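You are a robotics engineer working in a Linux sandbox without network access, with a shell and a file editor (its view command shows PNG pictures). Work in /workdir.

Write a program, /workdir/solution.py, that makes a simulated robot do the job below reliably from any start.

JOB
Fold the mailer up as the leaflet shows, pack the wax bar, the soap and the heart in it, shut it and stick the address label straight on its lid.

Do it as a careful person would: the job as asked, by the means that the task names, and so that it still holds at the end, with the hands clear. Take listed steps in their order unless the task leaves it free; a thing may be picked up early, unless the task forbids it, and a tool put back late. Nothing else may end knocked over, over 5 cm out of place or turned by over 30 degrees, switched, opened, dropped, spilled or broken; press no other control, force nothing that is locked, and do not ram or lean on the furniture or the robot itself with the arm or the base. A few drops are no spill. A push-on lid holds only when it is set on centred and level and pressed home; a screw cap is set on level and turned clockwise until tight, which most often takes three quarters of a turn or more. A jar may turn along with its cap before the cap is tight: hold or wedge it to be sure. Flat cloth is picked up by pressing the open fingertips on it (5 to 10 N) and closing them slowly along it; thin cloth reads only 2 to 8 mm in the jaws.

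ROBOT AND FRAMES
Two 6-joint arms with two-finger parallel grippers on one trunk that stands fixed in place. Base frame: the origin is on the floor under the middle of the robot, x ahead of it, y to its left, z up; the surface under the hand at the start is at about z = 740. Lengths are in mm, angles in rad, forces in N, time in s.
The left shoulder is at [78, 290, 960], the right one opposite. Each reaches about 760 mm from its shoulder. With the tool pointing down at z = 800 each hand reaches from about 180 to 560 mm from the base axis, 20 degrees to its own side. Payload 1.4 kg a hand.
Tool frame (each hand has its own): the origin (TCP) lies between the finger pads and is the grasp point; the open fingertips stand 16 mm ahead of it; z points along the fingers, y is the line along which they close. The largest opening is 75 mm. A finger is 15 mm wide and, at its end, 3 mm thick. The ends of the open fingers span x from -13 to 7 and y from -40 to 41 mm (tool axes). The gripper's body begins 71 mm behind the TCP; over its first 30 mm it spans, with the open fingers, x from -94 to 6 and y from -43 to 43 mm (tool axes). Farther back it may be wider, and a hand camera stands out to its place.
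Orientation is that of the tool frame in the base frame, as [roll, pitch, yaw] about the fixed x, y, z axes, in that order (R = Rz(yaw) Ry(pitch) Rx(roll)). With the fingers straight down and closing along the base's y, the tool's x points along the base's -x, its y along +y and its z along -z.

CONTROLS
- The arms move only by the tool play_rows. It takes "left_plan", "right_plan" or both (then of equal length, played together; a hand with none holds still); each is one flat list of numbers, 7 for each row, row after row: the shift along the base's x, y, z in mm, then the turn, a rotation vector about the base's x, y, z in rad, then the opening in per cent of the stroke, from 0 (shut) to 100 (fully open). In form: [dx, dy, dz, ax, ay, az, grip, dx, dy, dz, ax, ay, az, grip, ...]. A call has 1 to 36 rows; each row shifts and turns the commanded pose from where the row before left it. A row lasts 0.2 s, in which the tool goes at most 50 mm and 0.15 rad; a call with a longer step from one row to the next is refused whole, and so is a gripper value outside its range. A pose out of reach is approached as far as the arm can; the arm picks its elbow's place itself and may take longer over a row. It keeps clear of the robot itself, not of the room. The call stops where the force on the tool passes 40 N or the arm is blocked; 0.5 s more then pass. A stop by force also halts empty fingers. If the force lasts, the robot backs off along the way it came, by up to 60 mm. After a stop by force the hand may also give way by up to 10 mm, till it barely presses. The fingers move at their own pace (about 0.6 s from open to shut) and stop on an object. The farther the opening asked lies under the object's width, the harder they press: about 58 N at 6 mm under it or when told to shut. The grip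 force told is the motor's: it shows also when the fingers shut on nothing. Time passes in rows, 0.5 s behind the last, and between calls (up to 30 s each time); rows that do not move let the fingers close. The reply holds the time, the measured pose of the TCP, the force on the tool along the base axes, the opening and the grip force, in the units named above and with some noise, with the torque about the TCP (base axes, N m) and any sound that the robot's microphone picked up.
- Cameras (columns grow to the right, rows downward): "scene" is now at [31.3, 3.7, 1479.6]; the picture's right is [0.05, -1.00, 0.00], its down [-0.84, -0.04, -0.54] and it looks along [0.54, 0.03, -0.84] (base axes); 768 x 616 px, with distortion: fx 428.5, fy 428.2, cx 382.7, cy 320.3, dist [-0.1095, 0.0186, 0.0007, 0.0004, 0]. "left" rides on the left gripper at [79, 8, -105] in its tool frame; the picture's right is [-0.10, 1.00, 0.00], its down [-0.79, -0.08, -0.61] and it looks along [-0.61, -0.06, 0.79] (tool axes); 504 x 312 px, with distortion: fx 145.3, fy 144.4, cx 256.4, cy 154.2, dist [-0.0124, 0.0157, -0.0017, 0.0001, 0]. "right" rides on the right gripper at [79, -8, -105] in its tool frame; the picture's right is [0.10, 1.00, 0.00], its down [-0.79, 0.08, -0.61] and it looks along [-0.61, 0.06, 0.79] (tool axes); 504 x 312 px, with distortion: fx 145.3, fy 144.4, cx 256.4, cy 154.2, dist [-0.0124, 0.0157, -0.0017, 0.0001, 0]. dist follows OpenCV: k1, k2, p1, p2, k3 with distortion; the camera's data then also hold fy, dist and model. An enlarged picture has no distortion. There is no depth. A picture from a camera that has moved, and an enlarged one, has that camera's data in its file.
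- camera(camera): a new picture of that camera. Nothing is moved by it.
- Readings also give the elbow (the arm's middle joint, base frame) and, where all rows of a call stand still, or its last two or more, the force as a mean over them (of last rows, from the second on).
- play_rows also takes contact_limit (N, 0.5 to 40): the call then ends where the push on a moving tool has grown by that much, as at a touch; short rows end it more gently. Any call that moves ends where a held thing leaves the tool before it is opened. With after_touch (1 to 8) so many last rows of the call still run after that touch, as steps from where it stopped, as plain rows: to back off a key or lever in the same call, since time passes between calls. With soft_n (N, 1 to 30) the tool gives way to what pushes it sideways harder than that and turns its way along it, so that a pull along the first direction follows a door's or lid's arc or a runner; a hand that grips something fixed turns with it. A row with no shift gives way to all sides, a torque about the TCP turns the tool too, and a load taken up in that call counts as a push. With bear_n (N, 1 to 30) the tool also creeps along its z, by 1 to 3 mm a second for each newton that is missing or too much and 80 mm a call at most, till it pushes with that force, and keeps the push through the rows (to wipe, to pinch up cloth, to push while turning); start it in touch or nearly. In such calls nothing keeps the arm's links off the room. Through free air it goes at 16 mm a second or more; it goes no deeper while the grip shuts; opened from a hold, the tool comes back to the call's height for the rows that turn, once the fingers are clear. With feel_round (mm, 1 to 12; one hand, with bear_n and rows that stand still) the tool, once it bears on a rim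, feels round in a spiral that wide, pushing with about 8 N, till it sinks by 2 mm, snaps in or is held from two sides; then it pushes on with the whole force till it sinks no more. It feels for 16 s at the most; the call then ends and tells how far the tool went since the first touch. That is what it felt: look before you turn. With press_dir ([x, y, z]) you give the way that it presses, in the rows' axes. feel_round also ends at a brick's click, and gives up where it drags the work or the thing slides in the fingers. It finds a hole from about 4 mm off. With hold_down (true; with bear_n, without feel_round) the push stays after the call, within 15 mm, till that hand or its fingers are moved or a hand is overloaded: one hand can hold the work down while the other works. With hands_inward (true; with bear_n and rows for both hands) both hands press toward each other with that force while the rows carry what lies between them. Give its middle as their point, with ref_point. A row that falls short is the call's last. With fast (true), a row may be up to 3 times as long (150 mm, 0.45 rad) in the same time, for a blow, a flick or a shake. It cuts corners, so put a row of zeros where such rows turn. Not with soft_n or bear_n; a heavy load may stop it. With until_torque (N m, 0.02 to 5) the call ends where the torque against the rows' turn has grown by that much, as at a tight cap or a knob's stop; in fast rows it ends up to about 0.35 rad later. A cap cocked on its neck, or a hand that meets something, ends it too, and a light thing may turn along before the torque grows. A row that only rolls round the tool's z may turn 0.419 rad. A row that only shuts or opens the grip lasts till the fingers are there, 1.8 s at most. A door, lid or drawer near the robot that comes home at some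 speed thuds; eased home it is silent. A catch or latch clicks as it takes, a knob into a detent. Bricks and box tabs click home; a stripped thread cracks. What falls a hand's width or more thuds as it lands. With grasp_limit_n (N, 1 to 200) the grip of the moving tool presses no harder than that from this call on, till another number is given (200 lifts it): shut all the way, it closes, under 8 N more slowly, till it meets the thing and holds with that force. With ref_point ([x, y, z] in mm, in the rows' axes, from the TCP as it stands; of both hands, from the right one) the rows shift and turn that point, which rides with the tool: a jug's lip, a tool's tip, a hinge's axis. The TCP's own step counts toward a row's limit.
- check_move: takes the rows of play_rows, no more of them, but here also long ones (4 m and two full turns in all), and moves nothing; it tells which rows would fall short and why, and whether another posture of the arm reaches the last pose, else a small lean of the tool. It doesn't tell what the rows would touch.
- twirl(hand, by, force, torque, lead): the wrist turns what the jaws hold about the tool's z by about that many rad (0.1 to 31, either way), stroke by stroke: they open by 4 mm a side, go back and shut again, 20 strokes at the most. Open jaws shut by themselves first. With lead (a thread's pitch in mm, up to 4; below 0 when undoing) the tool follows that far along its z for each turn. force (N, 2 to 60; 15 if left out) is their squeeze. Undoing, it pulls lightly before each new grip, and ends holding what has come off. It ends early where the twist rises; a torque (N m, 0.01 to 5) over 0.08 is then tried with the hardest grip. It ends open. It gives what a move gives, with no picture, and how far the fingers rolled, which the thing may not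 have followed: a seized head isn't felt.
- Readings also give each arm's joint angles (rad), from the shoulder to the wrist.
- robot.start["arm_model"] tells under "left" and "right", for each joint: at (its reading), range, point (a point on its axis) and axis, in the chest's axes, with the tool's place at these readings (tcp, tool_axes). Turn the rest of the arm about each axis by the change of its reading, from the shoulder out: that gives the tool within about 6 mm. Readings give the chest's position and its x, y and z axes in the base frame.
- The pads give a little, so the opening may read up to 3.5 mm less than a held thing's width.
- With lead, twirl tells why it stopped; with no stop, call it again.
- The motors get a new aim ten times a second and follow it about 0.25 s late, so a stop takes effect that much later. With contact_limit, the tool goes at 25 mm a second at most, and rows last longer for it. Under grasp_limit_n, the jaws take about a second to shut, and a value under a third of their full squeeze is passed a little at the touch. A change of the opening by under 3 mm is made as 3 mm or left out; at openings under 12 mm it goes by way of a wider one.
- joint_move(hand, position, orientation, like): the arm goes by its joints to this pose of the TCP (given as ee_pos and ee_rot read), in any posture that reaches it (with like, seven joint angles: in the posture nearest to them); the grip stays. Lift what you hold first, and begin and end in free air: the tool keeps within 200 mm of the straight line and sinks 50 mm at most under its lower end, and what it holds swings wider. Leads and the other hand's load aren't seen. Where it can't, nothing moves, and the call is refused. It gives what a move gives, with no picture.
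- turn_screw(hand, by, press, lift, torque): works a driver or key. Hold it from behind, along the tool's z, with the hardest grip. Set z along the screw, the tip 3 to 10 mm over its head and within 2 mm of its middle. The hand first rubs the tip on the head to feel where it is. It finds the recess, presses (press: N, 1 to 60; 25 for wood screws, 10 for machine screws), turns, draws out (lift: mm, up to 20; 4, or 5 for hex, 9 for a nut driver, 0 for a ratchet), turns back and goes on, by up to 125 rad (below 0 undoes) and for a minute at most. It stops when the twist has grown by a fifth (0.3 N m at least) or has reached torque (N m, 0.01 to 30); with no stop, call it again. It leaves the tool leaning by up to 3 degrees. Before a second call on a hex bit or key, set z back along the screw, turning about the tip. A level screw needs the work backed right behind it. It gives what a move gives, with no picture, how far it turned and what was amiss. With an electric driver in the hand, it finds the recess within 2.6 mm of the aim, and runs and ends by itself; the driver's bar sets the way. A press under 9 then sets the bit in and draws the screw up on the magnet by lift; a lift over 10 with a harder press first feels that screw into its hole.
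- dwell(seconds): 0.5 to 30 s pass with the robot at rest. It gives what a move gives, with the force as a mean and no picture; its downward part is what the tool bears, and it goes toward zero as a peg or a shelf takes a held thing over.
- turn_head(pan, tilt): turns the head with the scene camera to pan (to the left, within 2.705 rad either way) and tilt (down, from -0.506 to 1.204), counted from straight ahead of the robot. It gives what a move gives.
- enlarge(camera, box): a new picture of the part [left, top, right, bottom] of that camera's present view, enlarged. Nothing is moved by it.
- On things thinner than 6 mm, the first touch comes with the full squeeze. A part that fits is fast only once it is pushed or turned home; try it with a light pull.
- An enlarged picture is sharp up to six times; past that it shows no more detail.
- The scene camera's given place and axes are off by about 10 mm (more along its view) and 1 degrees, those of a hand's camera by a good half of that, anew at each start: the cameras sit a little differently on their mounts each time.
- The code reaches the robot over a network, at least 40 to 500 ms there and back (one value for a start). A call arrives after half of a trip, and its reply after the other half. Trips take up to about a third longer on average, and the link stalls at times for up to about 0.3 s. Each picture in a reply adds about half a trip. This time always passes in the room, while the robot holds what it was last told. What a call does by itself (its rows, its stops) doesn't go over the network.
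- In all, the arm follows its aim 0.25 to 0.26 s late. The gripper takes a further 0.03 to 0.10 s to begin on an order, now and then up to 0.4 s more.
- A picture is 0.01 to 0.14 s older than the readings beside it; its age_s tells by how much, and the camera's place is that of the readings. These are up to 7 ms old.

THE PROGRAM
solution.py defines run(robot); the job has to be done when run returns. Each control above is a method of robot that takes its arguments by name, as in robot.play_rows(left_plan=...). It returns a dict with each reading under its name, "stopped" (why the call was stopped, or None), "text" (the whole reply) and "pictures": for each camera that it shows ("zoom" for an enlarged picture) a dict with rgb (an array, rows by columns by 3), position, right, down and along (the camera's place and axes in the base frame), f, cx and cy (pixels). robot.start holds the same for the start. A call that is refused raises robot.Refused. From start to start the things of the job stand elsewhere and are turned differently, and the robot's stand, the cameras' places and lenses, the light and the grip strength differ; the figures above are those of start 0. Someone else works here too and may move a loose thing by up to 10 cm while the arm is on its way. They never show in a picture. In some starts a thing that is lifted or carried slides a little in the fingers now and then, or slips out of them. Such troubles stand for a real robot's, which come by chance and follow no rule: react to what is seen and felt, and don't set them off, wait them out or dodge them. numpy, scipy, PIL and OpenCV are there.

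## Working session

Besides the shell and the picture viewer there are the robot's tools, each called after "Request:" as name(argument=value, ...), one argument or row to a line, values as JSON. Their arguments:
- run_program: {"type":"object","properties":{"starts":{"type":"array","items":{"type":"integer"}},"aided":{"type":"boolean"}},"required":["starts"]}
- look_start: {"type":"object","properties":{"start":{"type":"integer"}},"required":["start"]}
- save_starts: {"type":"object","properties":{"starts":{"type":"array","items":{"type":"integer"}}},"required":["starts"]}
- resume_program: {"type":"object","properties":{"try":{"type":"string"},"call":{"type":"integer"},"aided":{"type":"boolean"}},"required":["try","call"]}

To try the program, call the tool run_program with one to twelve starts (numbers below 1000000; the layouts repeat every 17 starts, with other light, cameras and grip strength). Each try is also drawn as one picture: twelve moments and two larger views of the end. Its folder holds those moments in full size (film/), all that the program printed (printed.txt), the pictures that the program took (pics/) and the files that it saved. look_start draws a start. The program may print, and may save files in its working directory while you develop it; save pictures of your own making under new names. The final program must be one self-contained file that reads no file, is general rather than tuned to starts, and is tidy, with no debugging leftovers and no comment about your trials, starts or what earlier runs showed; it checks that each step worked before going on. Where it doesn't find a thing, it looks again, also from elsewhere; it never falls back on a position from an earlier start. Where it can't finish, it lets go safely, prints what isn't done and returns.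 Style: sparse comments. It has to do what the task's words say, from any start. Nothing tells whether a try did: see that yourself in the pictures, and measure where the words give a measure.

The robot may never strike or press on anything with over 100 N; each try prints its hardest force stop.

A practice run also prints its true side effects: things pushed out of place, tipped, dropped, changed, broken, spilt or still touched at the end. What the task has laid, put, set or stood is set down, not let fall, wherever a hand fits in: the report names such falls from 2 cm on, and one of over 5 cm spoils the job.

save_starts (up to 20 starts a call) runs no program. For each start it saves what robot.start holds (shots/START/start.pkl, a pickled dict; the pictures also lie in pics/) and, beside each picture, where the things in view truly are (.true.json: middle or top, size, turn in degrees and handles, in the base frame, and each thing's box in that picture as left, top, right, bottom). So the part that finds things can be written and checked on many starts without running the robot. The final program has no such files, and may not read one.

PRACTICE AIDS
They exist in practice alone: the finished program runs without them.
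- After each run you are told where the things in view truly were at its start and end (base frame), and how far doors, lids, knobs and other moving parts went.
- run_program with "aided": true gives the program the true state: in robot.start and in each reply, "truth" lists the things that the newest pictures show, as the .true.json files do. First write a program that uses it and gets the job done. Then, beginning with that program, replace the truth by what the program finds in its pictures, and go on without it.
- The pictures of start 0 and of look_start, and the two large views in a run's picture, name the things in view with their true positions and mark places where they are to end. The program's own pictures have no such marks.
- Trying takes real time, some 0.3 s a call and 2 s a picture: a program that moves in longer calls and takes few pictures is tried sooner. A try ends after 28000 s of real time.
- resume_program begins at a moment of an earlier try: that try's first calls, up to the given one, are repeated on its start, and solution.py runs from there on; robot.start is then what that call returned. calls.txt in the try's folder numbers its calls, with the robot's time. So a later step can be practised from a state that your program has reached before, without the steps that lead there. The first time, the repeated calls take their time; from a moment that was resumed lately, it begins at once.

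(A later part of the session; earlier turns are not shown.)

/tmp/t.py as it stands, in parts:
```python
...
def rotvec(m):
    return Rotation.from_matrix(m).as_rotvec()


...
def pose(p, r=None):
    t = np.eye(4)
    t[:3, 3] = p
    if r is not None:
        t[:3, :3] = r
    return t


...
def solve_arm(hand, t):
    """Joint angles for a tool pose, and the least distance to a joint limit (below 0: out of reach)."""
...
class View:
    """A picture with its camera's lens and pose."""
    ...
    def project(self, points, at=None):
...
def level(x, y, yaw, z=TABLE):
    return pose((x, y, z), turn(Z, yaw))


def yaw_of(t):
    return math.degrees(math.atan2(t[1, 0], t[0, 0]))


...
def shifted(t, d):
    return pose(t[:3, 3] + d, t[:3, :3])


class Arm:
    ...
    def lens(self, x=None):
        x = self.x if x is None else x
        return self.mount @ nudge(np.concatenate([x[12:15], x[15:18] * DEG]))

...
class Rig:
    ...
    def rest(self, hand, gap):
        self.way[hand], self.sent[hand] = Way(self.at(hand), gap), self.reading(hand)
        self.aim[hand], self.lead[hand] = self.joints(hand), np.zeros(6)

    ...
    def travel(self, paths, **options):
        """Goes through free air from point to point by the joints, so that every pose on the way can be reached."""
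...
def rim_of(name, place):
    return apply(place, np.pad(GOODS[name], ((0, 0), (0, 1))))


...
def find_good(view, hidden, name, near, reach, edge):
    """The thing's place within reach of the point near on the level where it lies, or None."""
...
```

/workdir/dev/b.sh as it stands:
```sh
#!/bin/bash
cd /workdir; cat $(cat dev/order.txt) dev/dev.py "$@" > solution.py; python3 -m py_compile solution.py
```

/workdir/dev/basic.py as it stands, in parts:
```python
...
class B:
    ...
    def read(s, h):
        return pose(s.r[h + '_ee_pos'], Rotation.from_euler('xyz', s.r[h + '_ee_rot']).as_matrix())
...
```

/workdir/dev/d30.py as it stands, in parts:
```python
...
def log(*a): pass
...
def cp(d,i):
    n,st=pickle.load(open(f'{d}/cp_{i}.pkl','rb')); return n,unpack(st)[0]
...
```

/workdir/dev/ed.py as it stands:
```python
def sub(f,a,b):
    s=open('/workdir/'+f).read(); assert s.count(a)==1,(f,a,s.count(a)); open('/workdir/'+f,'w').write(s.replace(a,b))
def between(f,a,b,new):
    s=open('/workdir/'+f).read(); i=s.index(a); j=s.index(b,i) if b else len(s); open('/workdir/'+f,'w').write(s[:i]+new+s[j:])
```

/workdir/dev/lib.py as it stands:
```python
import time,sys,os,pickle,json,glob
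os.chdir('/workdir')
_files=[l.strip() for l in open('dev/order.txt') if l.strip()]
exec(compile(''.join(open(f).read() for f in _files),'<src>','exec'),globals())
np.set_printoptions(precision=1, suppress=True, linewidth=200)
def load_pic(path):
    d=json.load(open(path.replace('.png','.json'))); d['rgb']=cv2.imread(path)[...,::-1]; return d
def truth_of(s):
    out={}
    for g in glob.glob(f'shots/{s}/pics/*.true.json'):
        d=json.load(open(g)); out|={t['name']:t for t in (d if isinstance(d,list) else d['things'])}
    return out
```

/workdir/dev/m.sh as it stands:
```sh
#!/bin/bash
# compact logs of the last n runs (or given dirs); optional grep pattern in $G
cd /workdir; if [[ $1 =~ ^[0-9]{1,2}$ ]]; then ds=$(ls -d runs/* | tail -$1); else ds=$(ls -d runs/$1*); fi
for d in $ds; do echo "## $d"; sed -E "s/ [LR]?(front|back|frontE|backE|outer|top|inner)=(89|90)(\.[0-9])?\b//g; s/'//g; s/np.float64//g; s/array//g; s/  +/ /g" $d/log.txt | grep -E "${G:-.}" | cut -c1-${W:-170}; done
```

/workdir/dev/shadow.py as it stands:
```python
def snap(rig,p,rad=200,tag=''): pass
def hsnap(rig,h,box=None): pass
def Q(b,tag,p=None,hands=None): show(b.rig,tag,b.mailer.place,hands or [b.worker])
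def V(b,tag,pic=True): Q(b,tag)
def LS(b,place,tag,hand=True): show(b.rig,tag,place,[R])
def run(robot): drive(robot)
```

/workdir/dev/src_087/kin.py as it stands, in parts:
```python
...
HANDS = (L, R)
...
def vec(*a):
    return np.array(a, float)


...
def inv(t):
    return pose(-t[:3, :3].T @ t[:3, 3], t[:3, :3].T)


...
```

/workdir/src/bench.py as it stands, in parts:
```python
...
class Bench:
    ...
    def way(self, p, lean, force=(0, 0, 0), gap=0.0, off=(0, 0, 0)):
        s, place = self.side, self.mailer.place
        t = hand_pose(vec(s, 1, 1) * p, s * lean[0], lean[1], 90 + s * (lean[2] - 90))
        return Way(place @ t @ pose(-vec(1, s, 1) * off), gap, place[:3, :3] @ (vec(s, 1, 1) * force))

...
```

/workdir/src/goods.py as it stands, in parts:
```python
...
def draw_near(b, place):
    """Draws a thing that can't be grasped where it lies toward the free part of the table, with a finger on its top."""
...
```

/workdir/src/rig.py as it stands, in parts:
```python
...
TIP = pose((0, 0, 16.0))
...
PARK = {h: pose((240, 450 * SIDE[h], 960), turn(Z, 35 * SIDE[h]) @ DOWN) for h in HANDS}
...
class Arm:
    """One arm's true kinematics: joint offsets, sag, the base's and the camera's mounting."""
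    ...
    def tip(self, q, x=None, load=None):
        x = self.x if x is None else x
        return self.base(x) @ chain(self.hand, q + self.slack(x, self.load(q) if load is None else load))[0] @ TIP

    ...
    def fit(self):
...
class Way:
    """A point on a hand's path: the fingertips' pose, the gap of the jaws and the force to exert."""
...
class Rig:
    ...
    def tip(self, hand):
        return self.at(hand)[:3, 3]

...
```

View /workdir/runs/088_start80/film.png

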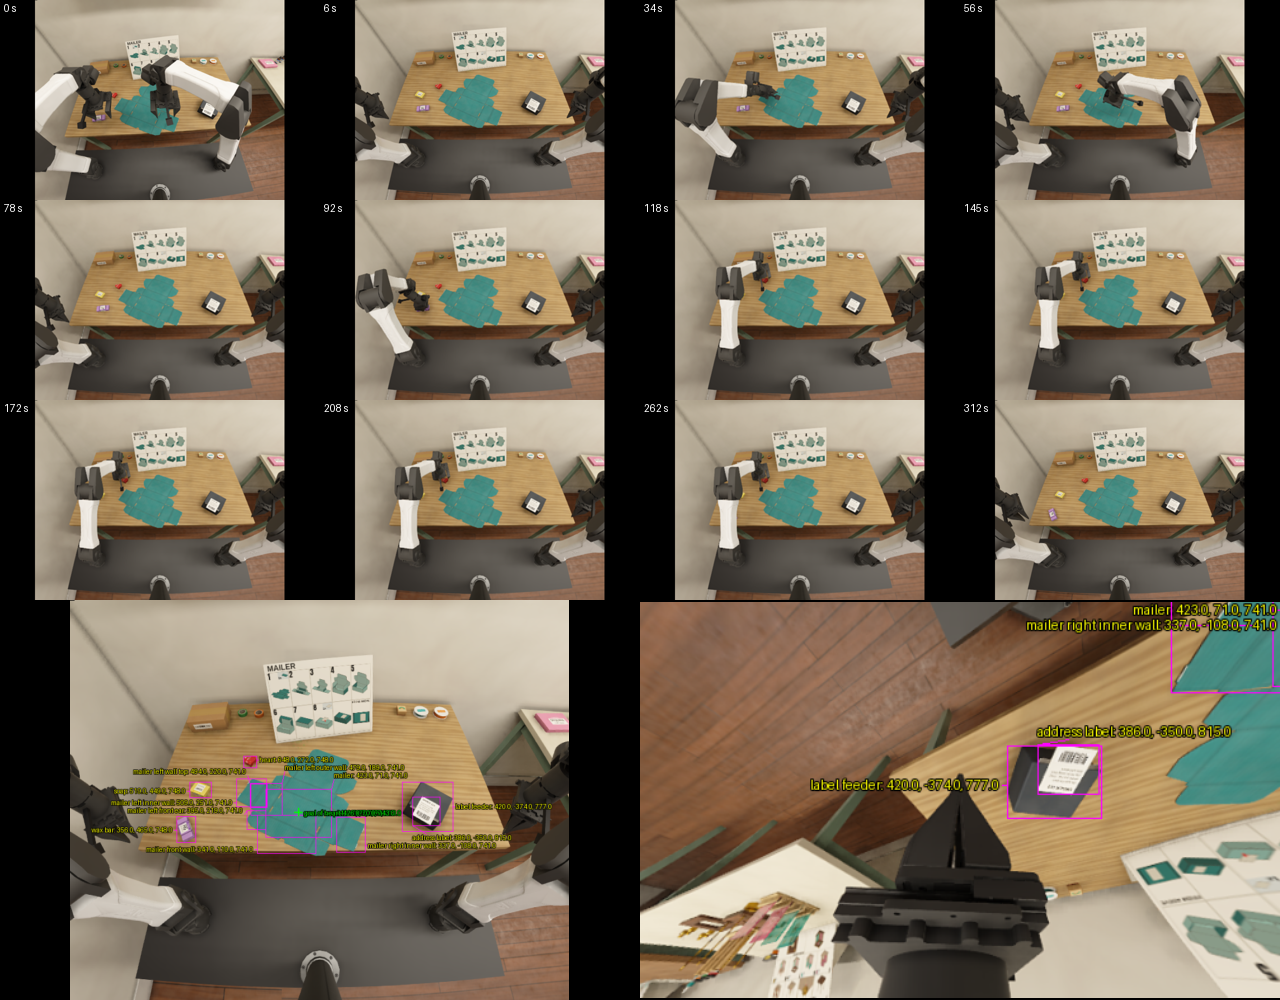

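```bash
cd /workdir && ls runs/088_start80/pics | head -70 | tr '\n' ' '; grep -n "" runs/088_start80/calls.txt | sed -n 44,75p | cut -c1-150; cat dev/mont.py; W=200 G='calibrated|^survey' dev/m.sh 088
```

```text
000_left.json 000_left.png 000_right.json 000_right.png 000_scene.json 000_scene.png 004_scene.json 004_scene.png 005_scene.json 005_scene.png 006_zoom.json 006_zoom.png 008_left.json 008_left.png 009_zoom.json 009_zoom.png 012_left.json 012_left.png 014_left.json 014_left.png 017_left.json 017_left.png 019_left.json 019_left.png 022_left.json 022_left.png 024_left.json 024_left.png 027_left.json 027_left.png 029_left.json 029_left.png 033_right.json 033_right.png 034_zoom.json 034_zoom.png 037_right.json 037_right.png 040_right.json 040_right.png 042_right.json 042_right.png 045_right.json 045_right.png 047_right.json 047_right.png 050_right.json 050_right.png 052_right.json 052_right.png 055_scene.json 055_scene.png 056_zoom.json 056_zoom.png 057_zoom.json 057_zoom.png 060_zoom.json 060_zoom.png 073_zoom.json 073_zoom.png 076_zoom.json 076_zoom.png 078_zoom.json 078_zoom.png 081_zoom.json 081_zoom.png 083_zoom.json 083_zoom.png 086_zoom.json 086_zoom.png 44:44 78.6 s camera
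45:45 79.0 s enlarge
46:46 79.5 s enlarge
47:47 86.5 s play_rows
48:48 86.6 s enlarge
49:49 88.9 s play_rows
50:50 89.7 s play_rows
51:51 92.2 s play_rows
52:52 93.7 s play_rows
53:53 97.4 s play_rows
54:54 99.7 s play_rows
55:55 101.2 s play_rows
56:56 103.3 s play_rows
57:57 105.4 s play_rows
58:58 105.5 s enlarge
59:59 109.9 s play_rows
60:60 110.1 s enlarge
61:61 113.9 s play_rows
62:62 114.0 s enlarge
63:63 118.5 s play_rows
64:64 118.7 s enlarge
65:65 122.6 s play_rows
66:66 122.8 s enlarge
67:67 127.3 s play_rows
68:68 127.4 s enlarge
69:69 131.4 s play_rows
70:70 131.6 s enlarge
71:71 136.1 s play_rows
72:72 136.2 s enlarge
73:73 140.3 s play_rows
74:74 140.5 s enlarge
75:75 145.0 s play_rows
import sys
from PIL import Image
# usage: mont.py out cols width files...
out,cols,w=sys.argv[1],int(sys.argv[2]),int(sys.argv[3]); fs=sys.argv[4:]
from PIL import ImageDraw
ims=[]
for f in fs:
    im=Image.open(f).convert('RGB'); im=im.resize((w,int(im.height*w/im.width)),Image.LANCZOS)
    ImageDraw.Draw(im).text((3,3),f.split('/')[-1],fill=(255,255,0)); ims.append(im)
h=max(i.height for i in ims); rows=-(-len(ims)//cols)
W=Image.new('RGB',(w*cols,h*rows))
for j,im in enumerate(ims): W.paste(im,(w*(j%cols),h*(j//cols)))
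W.save('/workdir/pics/'+out+'.png')
## runs/088_start66
calibrated left [1.6 1. 2. 1. 2.6 1.7 2.5] True
calibrated right [1.1 1.4 1.1 0.7 2. 1. 1.1 0.6 1.7] True
survey 285.4 576 [ 9.8 -14. -0. ] [468.0 -80.0 -36.0] 
## runs/088_start75
calibrated left [1.6 1.3 1.3 0.8 1. 1.4 0.9 0.6] True
calibrated right [0.6 1. 1. 0.8 0.6 1.2 1.1 0.6 0.6] True
survey 186.4 542 [-29.7 11.9 -0. ] [368.0 -132.0 -84.0] 
## runs/088_start80
calibrated left [ 1.6 0.8 2.7 1.6 10. 5.8 1.9 8.7] True
calibrated right [2.2 1. 1.1 1.1 1.7 0.9 0.7 1.2] True
survey 279.4 600 [-12. -16.7 -0. ] [432.0 76.0 -117.0] 
## runs/088_start82
calibrated left [1.8 0.7 1. 0.8 1.1 0.8 0.6 0.9] True
calibrated right [0.7 0.3 1. 0.4 0.6 1.5 0.7 0.3 1.2] True
survey 282.4 590 [-8.7 6.5 -0. ] [520.0 -172.0 27.0] 
## runs/088_start84
calibrated left [1.8 0.9 1.2 0.8 1.4 1.3 0.6 1.2] True
calibrated right [0.9 0.8 1.2 1.5 0.8 1.6 1.4 0.6 0.7] True
survey 182.8 532 [-34.7 -12.3 -0. ] [456.0 -232.0 30.0] 
## runs/088_start85
calibrated left [0.7 0.9 0.8 1. 2.4 0.8 1.2 0.8] True
calibrated right [0.6 0.7 0.7 0.9 0.8 1.2 1.2 1.5 0.9] True
survey 231.4 600 [ 7. -13.7 -0. ] [472.0 -96.0 -9.0] 
## runs/088_start87
calibrated left [1.3 1.2 1.1 1. 1.3 1.2 1. 1. ] True
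calibrated right [1.5 0.8 1. 1.1 1.3 0.5 1.2 1.3 0.9] True
survey 196.0 528 [ 7. -17.2 -0. ] [340.0 -136.0 -111.0] 
## runs/088_start88
calibrated left [1.6 1.3 1.5 0.7 0.6 1.1 1.2 1.4] True
calibrated right [1. 0.6 1.1 0.9 0.8 1.2 1. 0.6 1.4] True
survey 190.0 578 [-6.9 4.6 -0. ] [436.0 -92.0 -135.0] 
## runs/088_start89
calibrated left [0.8 1.3 1.2 0.3 1.3 2.1 1.1 1.3 0.8] True
calibrated right [0.8 0.8 0.6 0.6 1.7 1.7 0.9 0.4 1.2] True
survey 178.0 600 [-12.7 -23. -0. ] [388.0 -44.0 -15.0] 
## runs/088_start90
calibrated left [1.6 2.7 0.5 1.8 4.3 5.8 1.1 2.2] True
calibrated right [1.4 0.9 1.3 1. 0.9 0.9 1.1 1.1 1.2] True
survey 222.4 524 [-19.2 -27.2 -0. ] [492.0 -144.0 -132.0] 
## runs/088_start91
calibrated left [1.2 1.1 0.7 0.3 1.4 0.5 1.1 1.1] True
calibrated right [0.5 1. 1.2 0.6 1. 1.5 1.2 0.7 1.1] True
survey 223.0 600 [-19.4 10.3 -0. ] [524.0 -168.0 -27.0] 
## runs/088_start93
calibrated left [0.7 0.9 0.7 0.5 0.4 1.4 1.1 0.6 0.8] True
calibrated right [1.9 0.9 1.3 0.8 1. 0.8 0.4 0.9] True
survey 186.4 574 [ -0.5 -17.6 -0. ] [424.0 124.0 168.0] 
```

```bash
cd /workdir && P=runs/088_start80/pics; python3 dev/mont.py a 4 400 $P/008_left.png $P/012_left.png $P/014_left.png $P/017_left.png $P/019_left.png $P/022_left.png $P/024_left.png $P/027_left.png $P/029_left.png $P/060_zoom.png $P/076_zoom.png $P/081_zoom.png; cat dev/d30.py | head -20; W=200 G='calibrated left' dev/m.sh 08 | grep -B1 -E ' ([4-9]|[0-9][0-9])\.' | grep -v '^--' | paste - - 
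```

```text
# where the packed goods lie in the box (top-face fit with the front wall's shadow hidden)
exec(open('/workdir/dev/lib.py').read())
def log(*a): pass
def unpack(o):
    if isinstance(o, tuple) and len(o) and isinstance(o[0], str) and o[0] == '@robot': return None
    if isinstance(o, tuple) and len(o) and isinstance(o[0], str) and o[0] == '@obj':
        x = object.__new__(globals()[o[1]]); x.__dict__.update({k: unpack(v) for k, v in o[2].items()}); return x
    if isinstance(o, dict): return {k: unpack(v) for k, v in o.items()}
    if isinstance(o, list): return [unpack(v) for v in o]
    return o
def cp(d,i):
    n,st=pickle.load(open(f'{d}/cp_{i}.pkl','rb')); return n,unpack(st)[0]
if __name__=='__main__':
  for d in sorted(sum([glob.glob('runs/'+p+'*') for p in sys.argv[1:]],[])):
    if not os.path.exists(d+'/cp_10.pkl'): continue
    n,b=cp(d,10)
    for f in sorted(glob.glob(d+'/pics/*_zoom.png'))[::-1][:45]:
        v=View(load_pic(f))
        if np.linalg.norm(v.given[:3,3]-b.rig.scene.given[:3,3])>20: continue
        v.pose=b.rig.scene.pose
## runs/088_start90	calibrated left [1.6 2.7 0.5 1.8 4.3 5.8 1.1 2.2] True
```

View /workdir/pics/a.png

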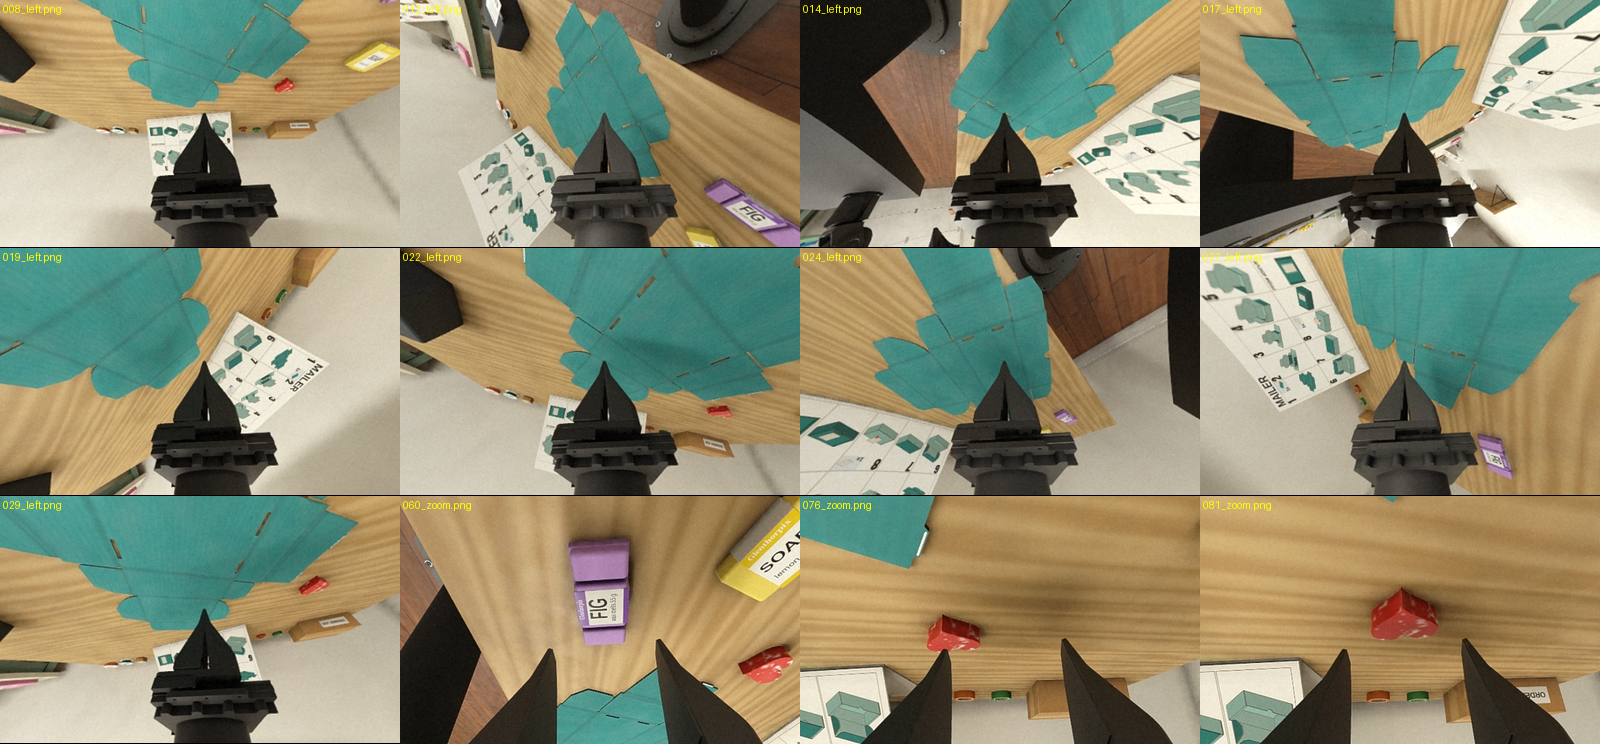

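```bash
cd /workdir && cat > dev/d35.py <<'E'
__name__='x'
exec(open('/workdir/dev/d30.py').read())
d='runs/088_start80'
n,b=cp(d,'survey'); arm=b.rig.arm[L]
np.set_printoptions(precision=2)
for dd in sorted(glob.glob('runs/088*')):
    print(dd[-2:],cp(dd,'survey')[1].rig.arm[L].x)
for q,load,seen in arm.shots:
    t=arm.tip(q)@arm.lens(); print(np.degrees(q).round(),'dp',(seen[:3,3]-t[:3,3]),'dr',np.degrees(rotvec(seen[:3,:3]@t[:3,:3].T)))
for f in ('076','081','086','060'):
    v=View(load_pic(f'{d}/pics/{f}_zoom.png')); q=solve_arm(L,v.given@inv(arm.mount)@inv(TIP))[0]
    v.pose=arm.tip(q)@arm.lens(); print(f,np.degrees(q).round(),arm.tip(q)[:3,3],v.pose[:3,3],v.pose[:3,2],'given',v.given[:3,3],v.given[:3,2])
    hid=np.zeros((v.h,v.w),np.float32)
    im=v.rgb.copy()
    p=find_good(v,hid,'heart',vec(649,254,740),50,250)
    for pl,c in ((level(649.4,254,-78),(0,255,0)),(p,(255,255,0))):
        if pl is None: continue
        for z in (0,16): cv2.polylines(im,[np.int32(v.project(rim_of('heart',shifted(pl,z*Z))))],True,c,1)
    cv2.imwrite(f'/tmp/h{f}.png',im[...,::-1])
E
python3 dev/d35.py; python3 dev/mont.py a 2 700 /tmp/h076.png /tmp/h081.png
```

```text
66 [  0.1    0.12  -0.13  -4.38  -1.91  -2.66 -18.46   0.88  -0.83   0.47  -0.73  -0.1   -2.78  -0.64   7.02  -0.12   0.72  -0.32  -0.01  -0.04   0.31   0.77]
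75 [-0.78 -0.58  1.05  2.23 -0.35  1.25 -5.55  0.36 -7.42 -0.07 -1.19  0.78 -1.65 -4.47  2.45  0.1   0.7  -0.17  0.06 -0.15  0.53  0.92]
80 [ 0.51  2.69 -0.35 -4.22 -2.47  0.94 -6.34  2.18  6.28  0.25  0.44 -0.51 -3.47 -3.54 -1.89  0.08  1.11 -0.54 -0.44  0.45 -0.11  0.55]
82 [ -0.56   0.21   0.46  -1.32  -1.2    0.69 -10.57  -0.33  -3.64   0.42  -1.71   0.56   9.16  -5.25   6.46  -0.15   0.32  -0.05   0.05  -0.05   0.46   0.84]
84 [ 1.05 -0.02  1.07  4.09  2.16 -3.09 14.57 -3.31 -6.65 -0.28 -1.83 -1.05 -2.21  0.17 -5.7  -0.55  0.2  -0.56  0.07 -0.1   0.37  1.17]
85 [-0.64  0.38  0.5   1.71  0.17  0.42 -1.8   0.1  -0.16  0.1  -1.11  0.64 -1.75 -0.97 -5.7  -0.12  1.36 -0.63  0.05 -0.07  0.41  0.62]
87 [ 0.11 -1.12  0.78 -1.4  -0.5   0.52  3.3   0.7  -2.15  0.17 -0.6  -0.11 -0.25  3.37  0.64 -0.5   0.08 -1.1   0.08 -0.03  0.57  0.54]
88 [ 0.08  0.65  0.14  0.34 -1.31 -4.29  2.21 -0.34 -2.85 -0.05 -1.46 -0.08 -3.07  5.5  -3.34  0.18  0.48 -0.33  0.04 -0.07  0.58  0.63]
89 [  0.24  -0.07   0.36   1.95   0.59  -1.26  -0.83  -2.37  -2.26   0.08  -1.    -0.24   2.76   3.38 -10.91  -0.09  -0.04  -0.01   0.05  -0.04   0.48   0.8 ]
90 [ 0.65  0.16  0.41  2.41  0.71  3.57  9.28  2.52 -3.87 -0.62 -1.32 -0.65 -5.64 -3.43 -8.44 -0.2   0.91 -1.    0.08 -0.01  1.38  0.81]
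91 [-0.63 -0.45  0.83  4.67 -1.61 -2.22  9.42 -0.16 -6.45 -0.04 -1.78  0.63 -0.59 -0.78  5.99  0.12  0.29 -0.58  0.14 -0.03  0.45  0.87]
93 [  0.61  -0.59   0.62   0.41   0.8   -1.41   3.43  -0.64  -3.44  -0.17  -0.92  -0.61   2.34  -0.34 -20.17  -0.13   0.83  -0.02   0.07  -0.06   0.41   0.86]
[ 30.  24.  84.  50. 102.  28.] dp [10.86 17.85  0.46] dr [-0.06  0.06 -0.25]
[  2.  28. 105.  48.  52.  32.] dp [12.39 16.96 -0.13] dr [-0.21 -0.03 -0.  ]
[ 39.  20. 105.  44.  91. -30.] dp [12.56 15.26  1.75] dr [-0.07 -0.03  0.25]
[ 14.  27. 100.  31.  69. -87.] dp [11.67 17.55 -1.17] dr [-0.03  0.21  0.09]
[ 39.  73.  23.  69. 129. -14.] dp [12.88 13.92 -3.95] dr [-1.56 -2.13  0.1 ]
[37. 39. 81. 65. 93. 87.] dp [10.68 14.66 -5.54] dr [ 0.66  0.26 -0.17]
[ 11.  19. 124.   2.  78.  83.] dp [12.22 17.51  0.09] dr [ 0.04 -0.37 -0.14]
[ 33.  41.  80.  42. 106.  20.] dp [11.47 19.01 -5.37] dr [ 0.44  0.9  -0.03]
076 [ 1. 47. 84. 19. 98.  8.] [593.55 295.85 802.43] [457.11 278.87 853.09] [ 0.95  0.11 -0.3 ] given [459.4 292.  846.7] [ 0.92  0.13 -0.36]
081 [  6.  61.  58.  32. 103.  15.] [647.47 250.71 800.45] [512.08 226.53 851.  ] [ 0.94  0.15 -0.3 ] given [512.8 241.8 838.5] [ 0.91  0.18 -0.36]
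086 [  6.  62.  56.  33. 103.  15.] [649.47 252.   803.87] [514.26 227.19 854.59] [ 0.94  0.16 -0.3 ] given [514.9 242.5 841.9] [ 0.91  0.18 -0.37]
060 [ -16.   31.  103.   52.   77. -100.] [409.61 390.03 804.98] [401.4  501.78 899.39] [ 0.05 -0.79 -0.61] given [404.1 504.5 899.5] [-0.01 -0.78 -0.62]
```

View /workdir/pics/a.png

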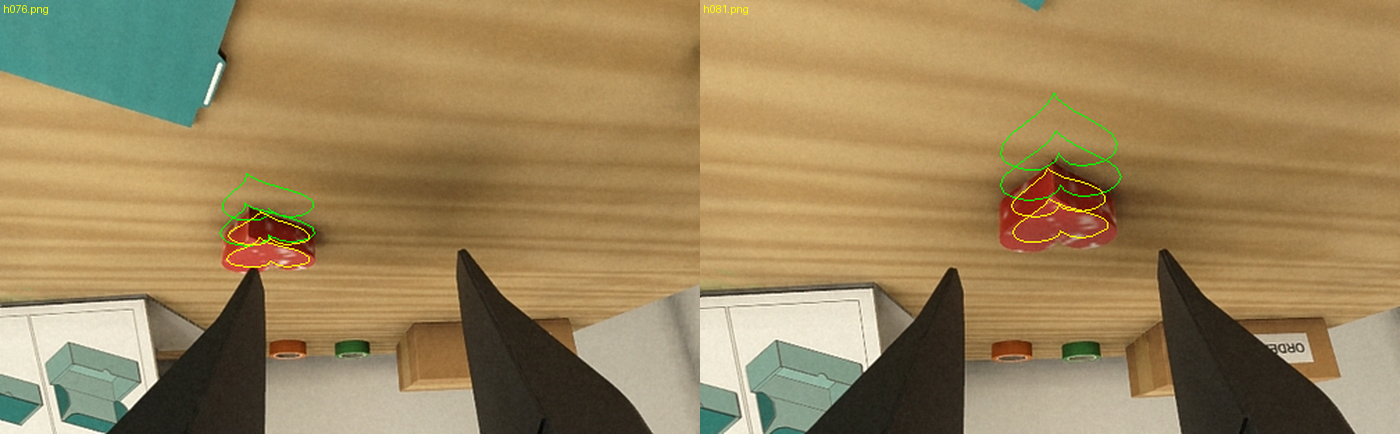

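```bash
cd /workdir && cat > dev/d36.py <<'E'
__name__='x'
exec(open('/workdir/dev/d30.py').read())
np.set_printoptions(precision=2)
for d in sys.argv[1:]:
    n,b=cp(d,'survey'); arm=b.rig.arm[L]; shots=[s[:3] for s in arm.shots]
    for drop in [None]+list(range(len(shots))):
        arm.shots=[s for i,s in enumerate(shots) if i!=drop]; arm.x=Arm.EXPECTED.copy()
        for _ in range(4): e=arm.fit()
        print(drop,e.round(1),arm.x[:6],arm.x[18:])
        if drop is not None and e.max()<2.5:
            q,load,seen=shots[drop]; t=arm.tip(q)@arm.lens(); print('    ',np.degrees(q).round(),load,'dp',(seen[:3,3]-t[:3,3]),'dr',np.degrees(rotvec(seen[:3,:3]@t[:3,:3].T)))
    for q,load,seen in shots: print(np.degrees(q).round(),load)
E
python3 dev/d36.py runs/088_start80 runs/088_start90; grep -h 'calibrated left' runs/08[0-9]*/log.txt | sort | uniq | awk '{print}' | grep -E '[ \[]([3-9]|[0-9][0-9])\.'; grep -l 'calibrated left' runs/0[78][0-9]*/log.txt | wc -l;  grep -E 'calibrated (left|right)' runs/0[6-8][0-9]*/log.txt | grep -E '[ [](3\.[5-9]|[4-9]\.|[0-9][0-9]\.)'
```

```text
None [ 1.6  0.8  2.7  1.6 10.   5.8  1.9  8.7] [ 0.51  2.69 -0.35 -4.22 -2.47  0.94] [-0.44  0.45 -0.11  0.55]
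0 [1.2 4.  2.  6.4 4.2 1.7 9.3] [ 0.6   4.92  0.56 -6.27 -2.52  1.65] [-0.57  0.44 -0.34 -0.04]
1 [2.2 2.9 1.5 8.8 5.6 2.5 9. ] [ 0.64  2.36  0.38 -4.73 -2.15  0.89] [-0.45  0.41 -0.29  0.87]
2 [3.1 1.4 1.2 7.6 4.8 2.5 7.8] [ 0.77  2.14  1.73 -4.41 -3.25  2.27] [-0.5   0.28 -0.13  0.45]
3 [1.9 1.2 2.6 8.7 5.2 1.8 9.2] [ 0.59  1.99  0.16 -4.13 -2.93 -0.17] [-0.43  0.38 -0.07  0.6 ]
4 [0.7 1.3 1.1 0.8 1.6 0.9 1.4] [ 0.28 -0.67  0.36 -2.62 -2.67  0.64] [ 0.03 -0.03  0.41  0.77]
     [ 39.  73.  23.  69. 129. -14.] [13.24  5.43  0.39 -0.4 ] dp [ 3.39 -6.05 10.74] dr [-3.11 -4.06  0.12]
5 [2.2 0.8 2.7 1.2 8.8 2.  9.8] [ 0.54  1.74  0.52 -4.83 -2.21  1.43] [-0.42  0.5   0.08  0.86]
6 [1.6 2.1 4.1 1.7 8.1 5.3 8.2] [ 0.61  2.73  2.47 -5.41 -2.79 -0.04] [-0.46  0.13  0.86  0.53]
7 [3.6 1.1 2.7 2.  7.3 6.3 1.5] [ 0.57  3.12  0.56 -4.92 -2.44  1.56] [-0.49  0.38 -0.17  0.72]
[ 30.  24.  84.  50. 102.  28.] [ 9.    5.71  0.65 -0.12]
[  2.  28. 105.  48.  52.  32.] [ 8.16  4.35 -0.06  0.42]
[ 39.  20. 105.  44.  91. -30.] [ 7.85  5.08  0.34 -0.02]
[ 14.  27. 100.  31.  69. -87.] [8.99 5.3  0.64 0.2 ]
[ 39.  73.  23.  69. 129. -14.] [13.24  5.43  0.39 -0.4 ]
[37. 39. 81. 65. 93. 87.] [ 9.85  4.75 -0.14 -0.  ]
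[ 11.  19. 124.   2.  78.  83.] [7.57 4.86 0.98 0.14]
[ 33.  41.  80.  42. 106.  20.] [10.67  5.34  0.5  -0.17]
None [1.6 2.7 0.5 1.8 4.3 5.8 1.1 2.2] [0.65 0.16 0.41 2.41 0.71 3.57] [ 0.08 -0.01  1.38  0.81]
0 [2.9 0.9 1.5 3.9 6.  0.7 1.6] [ 0.69 -0.42  0.39  2.56  0.81  3.47] [ 0.1  -0.01  1.45  0.56]
1 [2.  1.1 1.8 3.3 5.2 0.9 1.8] [ 0.49  0.21 -0.6   2.87  0.36  3.73] [0.1  0.08 1.75 0.59]
2 [1.7 3.  1.6 4.1 5.8 1.2 2.1] [0.63 0.48 0.24 2.35 0.73 3.45] [ 0.08 -0.    1.46  0.89]
3 [1.4 3.1 0.9 4.1 5.2 1.3 2.7] [0.58 0.74 0.14 2.27 0.94 3.91] [ 0.05 -0.03  1.48  0.76]
4 [1.9 2.  0.4 1.8 4.1 1.1 2.4] [0.5  0.22 1.27 2.15 0.61 3.95] [-0.    0.02  0.78  0.75]
5 [2.2 1.3 0.8 0.9 3.1 0.7 2.7] [0.69 0.58 0.52 2.87 0.64 3.12] [ 0.08 -0.07  0.72  0.88]
6 [1.3 1.5 0.8 2.  4.2 5.5 2.2] [0.61 0.89 0.88 1.6  0.49 2.58] [ 0.04 -0.03  1.84  0.94]
7 [1.1 2.7 0.6 2.1 4.2 6.1 1.4] [0.69 0.09 0.49 2.32 0.85 3.75] [ 0.1  -0.03  1.39  0.93]
[ 42.  43.  53.  64. 107.  39.] [11.21  5.6   0.57 -0.16]
[ 21.  29. 105.  29.  52.  53.] [8.75 4.85 0.45 0.41]
[ 54.  36.  80.  47.  92. -19.] [10.26  5.47  0.51 -0.03]
[ 31.  31.  94.  22.  74. -73.] [9.89 5.68 0.95 0.14]
[50. 69. 22. 61. 96. 59.] [13.4   5.75  0.79 -0.04]
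[50. 58. 44. 75. 89. 98.] [12.07  5.17  0.1   0.04]
[ 30.  23. 119.  -4.  87.  97.] [8.42 5.18 1.19 0.05]
[ 45.  58.  45.  56. 107.  30.] [12.62  5.68  0.6  -0.17]
calibrated left [ 1.6  0.8  2.7  1.6 10.   5.8  1.9  8.7] True
calibrated left [1.6 2.7 0.5 1.8 4.3 5.8 1.1 2.2] True
calibrated left [1.7 0.8 2.4 1.1 4.  1.2 3.8] True
calibrated left [3.  1.1 1.4 1.8 1.5 1.2 1.2 1.1] True
calibrated left [3.1 1.3 1.2 1.7 1.3 1.2 0.8 0.8] True
92
runs/078_start49/log.txt:calibrated left [ 1.6  2.6  2.9  1.2 15.   5.   1.5  1.9] True
runs/084_start66/log.txt:calibrated left [1.7 0.8 2.4 1.1 4.  1.2 3.8] True
runs/088_start80/log.txt:calibrated left [ 1.6  0.8  2.7  1.6 10.   5.8  1.9  8.7] True
runs/088_start90/log.txt:calibrated left [1.6 2.7 0.5 1.8 4.3 5.8 1.1 2.2] True
```

```bash
cd /workdir && sed -n 20,50p src/calib.py && grep -n -A28 '^def pick' src/goods.py && python3 - <<'E'
__name__='x'
exec(open('/workdir/dev/d30.py').read())
xs=[]
for d in sorted(glob.glob('runs/08[458]*')):
    try: b=cp(d,'survey')[1]
    except Exception as e: continue
    for h in HANDS: xs.append(b.rig.arm[h].x)
xs=np.array(xs); np.set_printoptions(precision=3)
print(len(xs)); print(np.median(xs,0)); print(1.48*np.median(np.abs(xs-np.median(xs,0)),0))
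E
```

```text
    s = SIDE[hand]
    for dx, dy, z, lean_x, lean_y, spin in SURVEY:
        yield pose(middle + vec(dx, dy * s, z), turn(X, -lean_x * s) @ turn(Y, -lean_y) @ turn(Z, spin * s) @ DOWN)


def calibrate_arm(rig, hand, blank):
    """Fits the arm's true kinematics to what its camera sees of the flat blank. Tells whether they fit."""
    arm, errors = rig.arm[hand], None
    arm.shots = []
    middle = apply(blank, (0, 50, 0))
    middle[:2] = np.clip(middle[:2], (390, -60), (470, 60))
    for t in survey_poses(hand, middle):
        if arm.joints(t)[1] < 0.03:
            continue
        rig.travel({hand: Way(t, 0)})
        view, q = rig.hand_view(hand), rig.joints(hand)
        if not arm.shots:
            view.pose = blank @ inv(find_flat_blank(view)) @ view.pose
        fitting, miss = locate_camera(view, blank, (25, 18, 12, 8, 5, 3, 2)[2 * (len(arm.shots) > 2):])
        if fitting < 70 or miss > 0.22:
            continue
        arm.shots.append((q, arm.load(q), view.pose))
        if arm.tip_ray is None:
            arm.tip_ray = fingertip_ray(rig.hand_view(hand, [216, 120, 300, 172]))
        errors = arm.fit()
        rig.way[hand] = Way(arm.tip(rig.aim[hand]), 0)
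    rig.travel({hand: [shifted(rig.way[hand].t, (0, 0, 80)), PARK[hand]]})
    log('calibrated', hand, errors, arm.tip_ray is not None)
    return len(arm.shots) > 3 and np.median(errors) < 5
119:def pick(b, name, place, grip, width, lean, tilt):
120-    """Takes the thing and lifts it a little. Gives the pose of the hand where it took it, or None."""
121-    rig, gap = b.rig, min(width + 24, 72)
122-    b.go(L, Way(backed(grasp_pose(place @ grip, lean, tilt), 25, 35), gap))
123-    view = rig.hand_view(L, [130, 50, 380, 205]); keep(view.rgb)
124-    seen = find_good(view, arm_mask(view, shapes_now(rig)[:1]), name, place[:3, 3], 50, b.edge - 30)
125-    if seen is None:
126-        return None
127-    if name != "heart" and seen[:3, 0] @ place[:3, 0] < 0:
128-        seen = seen @ level(0, 0, 180, 0)
129-    if np.linalg.norm(seen[:3, 3] - place[:3, 3]) < 25 and abs(wrap(yaw_of(seen) - yaw_of(place))) < 20:
130-        low = grasp_pose(seen @ grip, lean, tilt)
131-        rig.move({L: [shifted(low, 25 * Z), low]}, 10)
132-        rig.settle(L, low[:3, 3], 1.5, tries=2)
133-        rig.grip(L, 0, grasp_limit_n=GRIP)
134-        if holds(rig, width) and rig.move({L: shifted(low, 38 * Z)}, 10, holding=True) and holds(rig, width):
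135-            b.misses = 0
136-            return low
137-        log('pick failed', rig.width(L))
138-        if rig.width(L) > 25:
139-            rig.move({L: shifted(low, 2 * Z)}, 10)
140-        b.leave(L, 15, 50, gap)
141-    b.misses += 1
142-    if b.misses > 1:
143-        log('tip over', b.misses)
144-        tip_over(b, place, 60 * b.misses)
145-    return None
146-
147-
72
[-0.001 -0.38   0.585  0.525 -0.332  0.346  0.     0.    -2.866 -0.006 -1.074 -0.019 -0.487 -0.67   1.17  -0.138  0.295 -0.323  0.066 -0.045  0.463  0.762]
[ 0.72   0.566  0.37   2.749  1.555  1.945 10.681  1.574  2.402  0.204  0.492  0.711  3.957  3.767  6.183  0.32   0.361  0.451  0.019  0.039  0.103  0.242]
```

```bash
cd /workdir && python3 - <<'E'
exec(open('dev/ed.py').read())
sub('src/calib.py','''def calibrate_arm(rig''','''def drop_strays(arm):
    """Fits the arm without the pictures that the others don't bear out. Gives the errors of the rest."""
    def fit(shots):
        arm.shots, arm.x = list(shots), arm.EXPECTED.copy()
        return [arm.fit() for _ in range(3)][-1]

    errors = fit(arm.shots)
    while errors.max() > 3.3 and len(errors) > 5:
        errors = fit(min(itertools.combinations(arm.shots, len(errors) - 1), key=lambda shots: fit(shots).sum()))
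    return errors


def calibrate_arm(rig''')
sub('src/calib.py','''    arm, errors = rig.arm[hand], None
    arm.shots = []
''','''    arm = rig.arm[hand]
    arm.shots = []
''')
sub('src/calib.py','''        errors = arm.fit()
        rig.way[hand] = Way(arm.tip(rig.aim[hand]), 0)
    rig.travel({hand: [shifted(rig.way[hand].t, (0, 0, 80)), PARK[hand]]})
    log('calibrated', hand, errors, arm.tip_ray is not None)
    return len(arm.shots) > 3 and np.median(errors) < 5
''','''        arm.fit()
    fits = len(arm.shots) > 3 and np.median(drop_strays(arm)) < 5
    log('calibrated', hand, arm.fit(), arm.tip_ray is not None)
    rig.way[hand] = Way(arm.tip(rig.aim[hand]), 0)
    rig.travel({hand: [shifted(rig.way[hand].t, (0, 0, 80)), PARK[hand]]})
    return fits
''')
sub('src/calib.py','''        arm.fit()
    fits''','''        arm.fit()
        rig.way[hand] = Way(arm.tip(rig.aim[hand]), 0)
    fits''')
sub('src/goods.py','''    if b.misses > 1:
        log('tip over', b.misses)
''','''    if b.misses % 4 == 0:
        log('draw near', b.misses)
        draw_near(b, place)
    elif b.misses > 1:
        log('tip over', b.misses)
''')
E
sed -i "s/log('calibrated', hand, arm.fit(), arm.tip_ray is not None)/log('calibrated', hand, len(arm.shots), arm.x[18:] * 10, arm.tip_ray is not None)/" src/calib.py; sed -n 24,62p src/calib.py
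cat > dev/d37.py <<'E'
__name__='x'
exec(open('/workdir/dev/d30.py').read())
np.set_printoptions(precision=2)
for d in ['runs/088_start80','runs/088_start90','runs/078_start49','runs/084_start66','runs/088_start82']:
    n,b=cp(d,'survey'); arm=b.rig.arm[L]; arm.shots=[s[:3] for s in arm.shots]; t0=time.time(); x=arm.x.copy()
    e=drop_strays(arm); print(d,e,arm.x[18:],round(time.time()-t0,1))
    if d.endswith('80'):
        arm.x[6:8]=x[6:8]+0*arm.x[6:8]; 
        n2,b2=cp(d,'survey'); 
        v=View(load_pic(f'{d}/pics/081_zoom.png')); q=solve_arm(L,v.given@inv(arm.mount)@inv(TIP))[0]
        drop_strays(arm); v.pose=arm.tip(q)@arm.lens()
        p=find_good(v,np.zeros((v.h,v.w),np.float32),'heart',vec(661,271,740),50,250); print(p[:3,3]-(12,16.7,0),yaw_of(p))
E
python3 dev/d37.py
```

```text
def drop_strays(arm):
    """Fits the arm without the pictures that the others don't bear out. Gives the errors of the rest."""
    def fit(shots):
        arm.shots, arm.x = list(shots), arm.EXPECTED.copy()
        return [arm.fit() for _ in range(3)][-1]

    errors = fit(arm.shots)
    while errors.max() > 3.3 and len(errors) > 5:
        errors = fit(min(itertools.combinations(arm.shots, len(errors) - 1), key=lambda shots: fit(shots).sum()))
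    return errors


def calibrate_arm(rig, hand, blank):
    """Fits the arm's true kinematics to what its camera sees of the flat blank. Tells whether they fit."""
    arm = rig.arm[hand]
    arm.shots = []
    middle = apply(blank, (0, 50, 0))
    middle[:2] = np.clip(middle[:2], (390, -60), (470, 60))
    for t in survey_poses(hand, middle):
        if arm.joints(t)[1] < 0.03:
            continue
        rig.travel({hand: Way(t, 0)})
        view, q = rig.hand_view(hand), rig.joints(hand)
        if not arm.shots:
            view.pose = blank @ inv(find_flat_blank(view)) @ view.pose
        fitting, miss = locate_camera(view, blank, (25, 18, 12, 8, 5, 3, 2)[2 * (len(arm.shots) > 2):])
        if fitting < 70 or miss > 0.22:
            continue
        arm.shots.append((q, arm.load(q), view.pose))
        if arm.tip_ray is None:
            arm.tip_ray = fingertip_ray(rig.hand_view(hand, [216, 120, 300, 172]))
        arm.fit()
        rig.way[hand] = Way(arm.tip(rig.aim[hand]), 0)
    fits = len(arm.shots) > 3 and np.median(drop_strays(arm)) < 5
    log('calibrated', hand, len(arm.shots), arm.x[18:] * 10, arm.tip_ray is not None)
    rig.way[hand] = Way(arm.tip(rig.aim[hand]), 0)
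    rig.travel({hand: [shifted(rig.way[hand].t, (0, 0, 80)), PARK[hand]]})
    return fits
runs/088_start80 [0.74 1.34 1.1  0.76 1.62 0.9  1.41] [ 0.03 -0.03  0.41  0.77] 7.2
[655.  257.3 740. ] -78.0
runs/088_start90 [2.22 1.3  0.85 0.89 3.07 0.73 2.66] [ 0.08 -0.07  0.72  0.88] 7.8
runs/078_start49 [0.79 0.95 1.34 0.83 0.53 2.1 ] [ 0.07 -0.04  0.44  0.75] 11.0
runs/084_start66 [1.46 0.4  1.88 0.63 2.97 0.89] [ 0.07 -0.04  0.33  1.11] 5.0
runs/088_start82 [1.84 0.67 0.97 0.84 1.08 0.85 0.61 0.85] [ 0.05 -0.05  0.46  0.84] 0.8
```

```bash
cd /workdir && dev/b.sh dev/shadow.py
```

```text
(no output)
```

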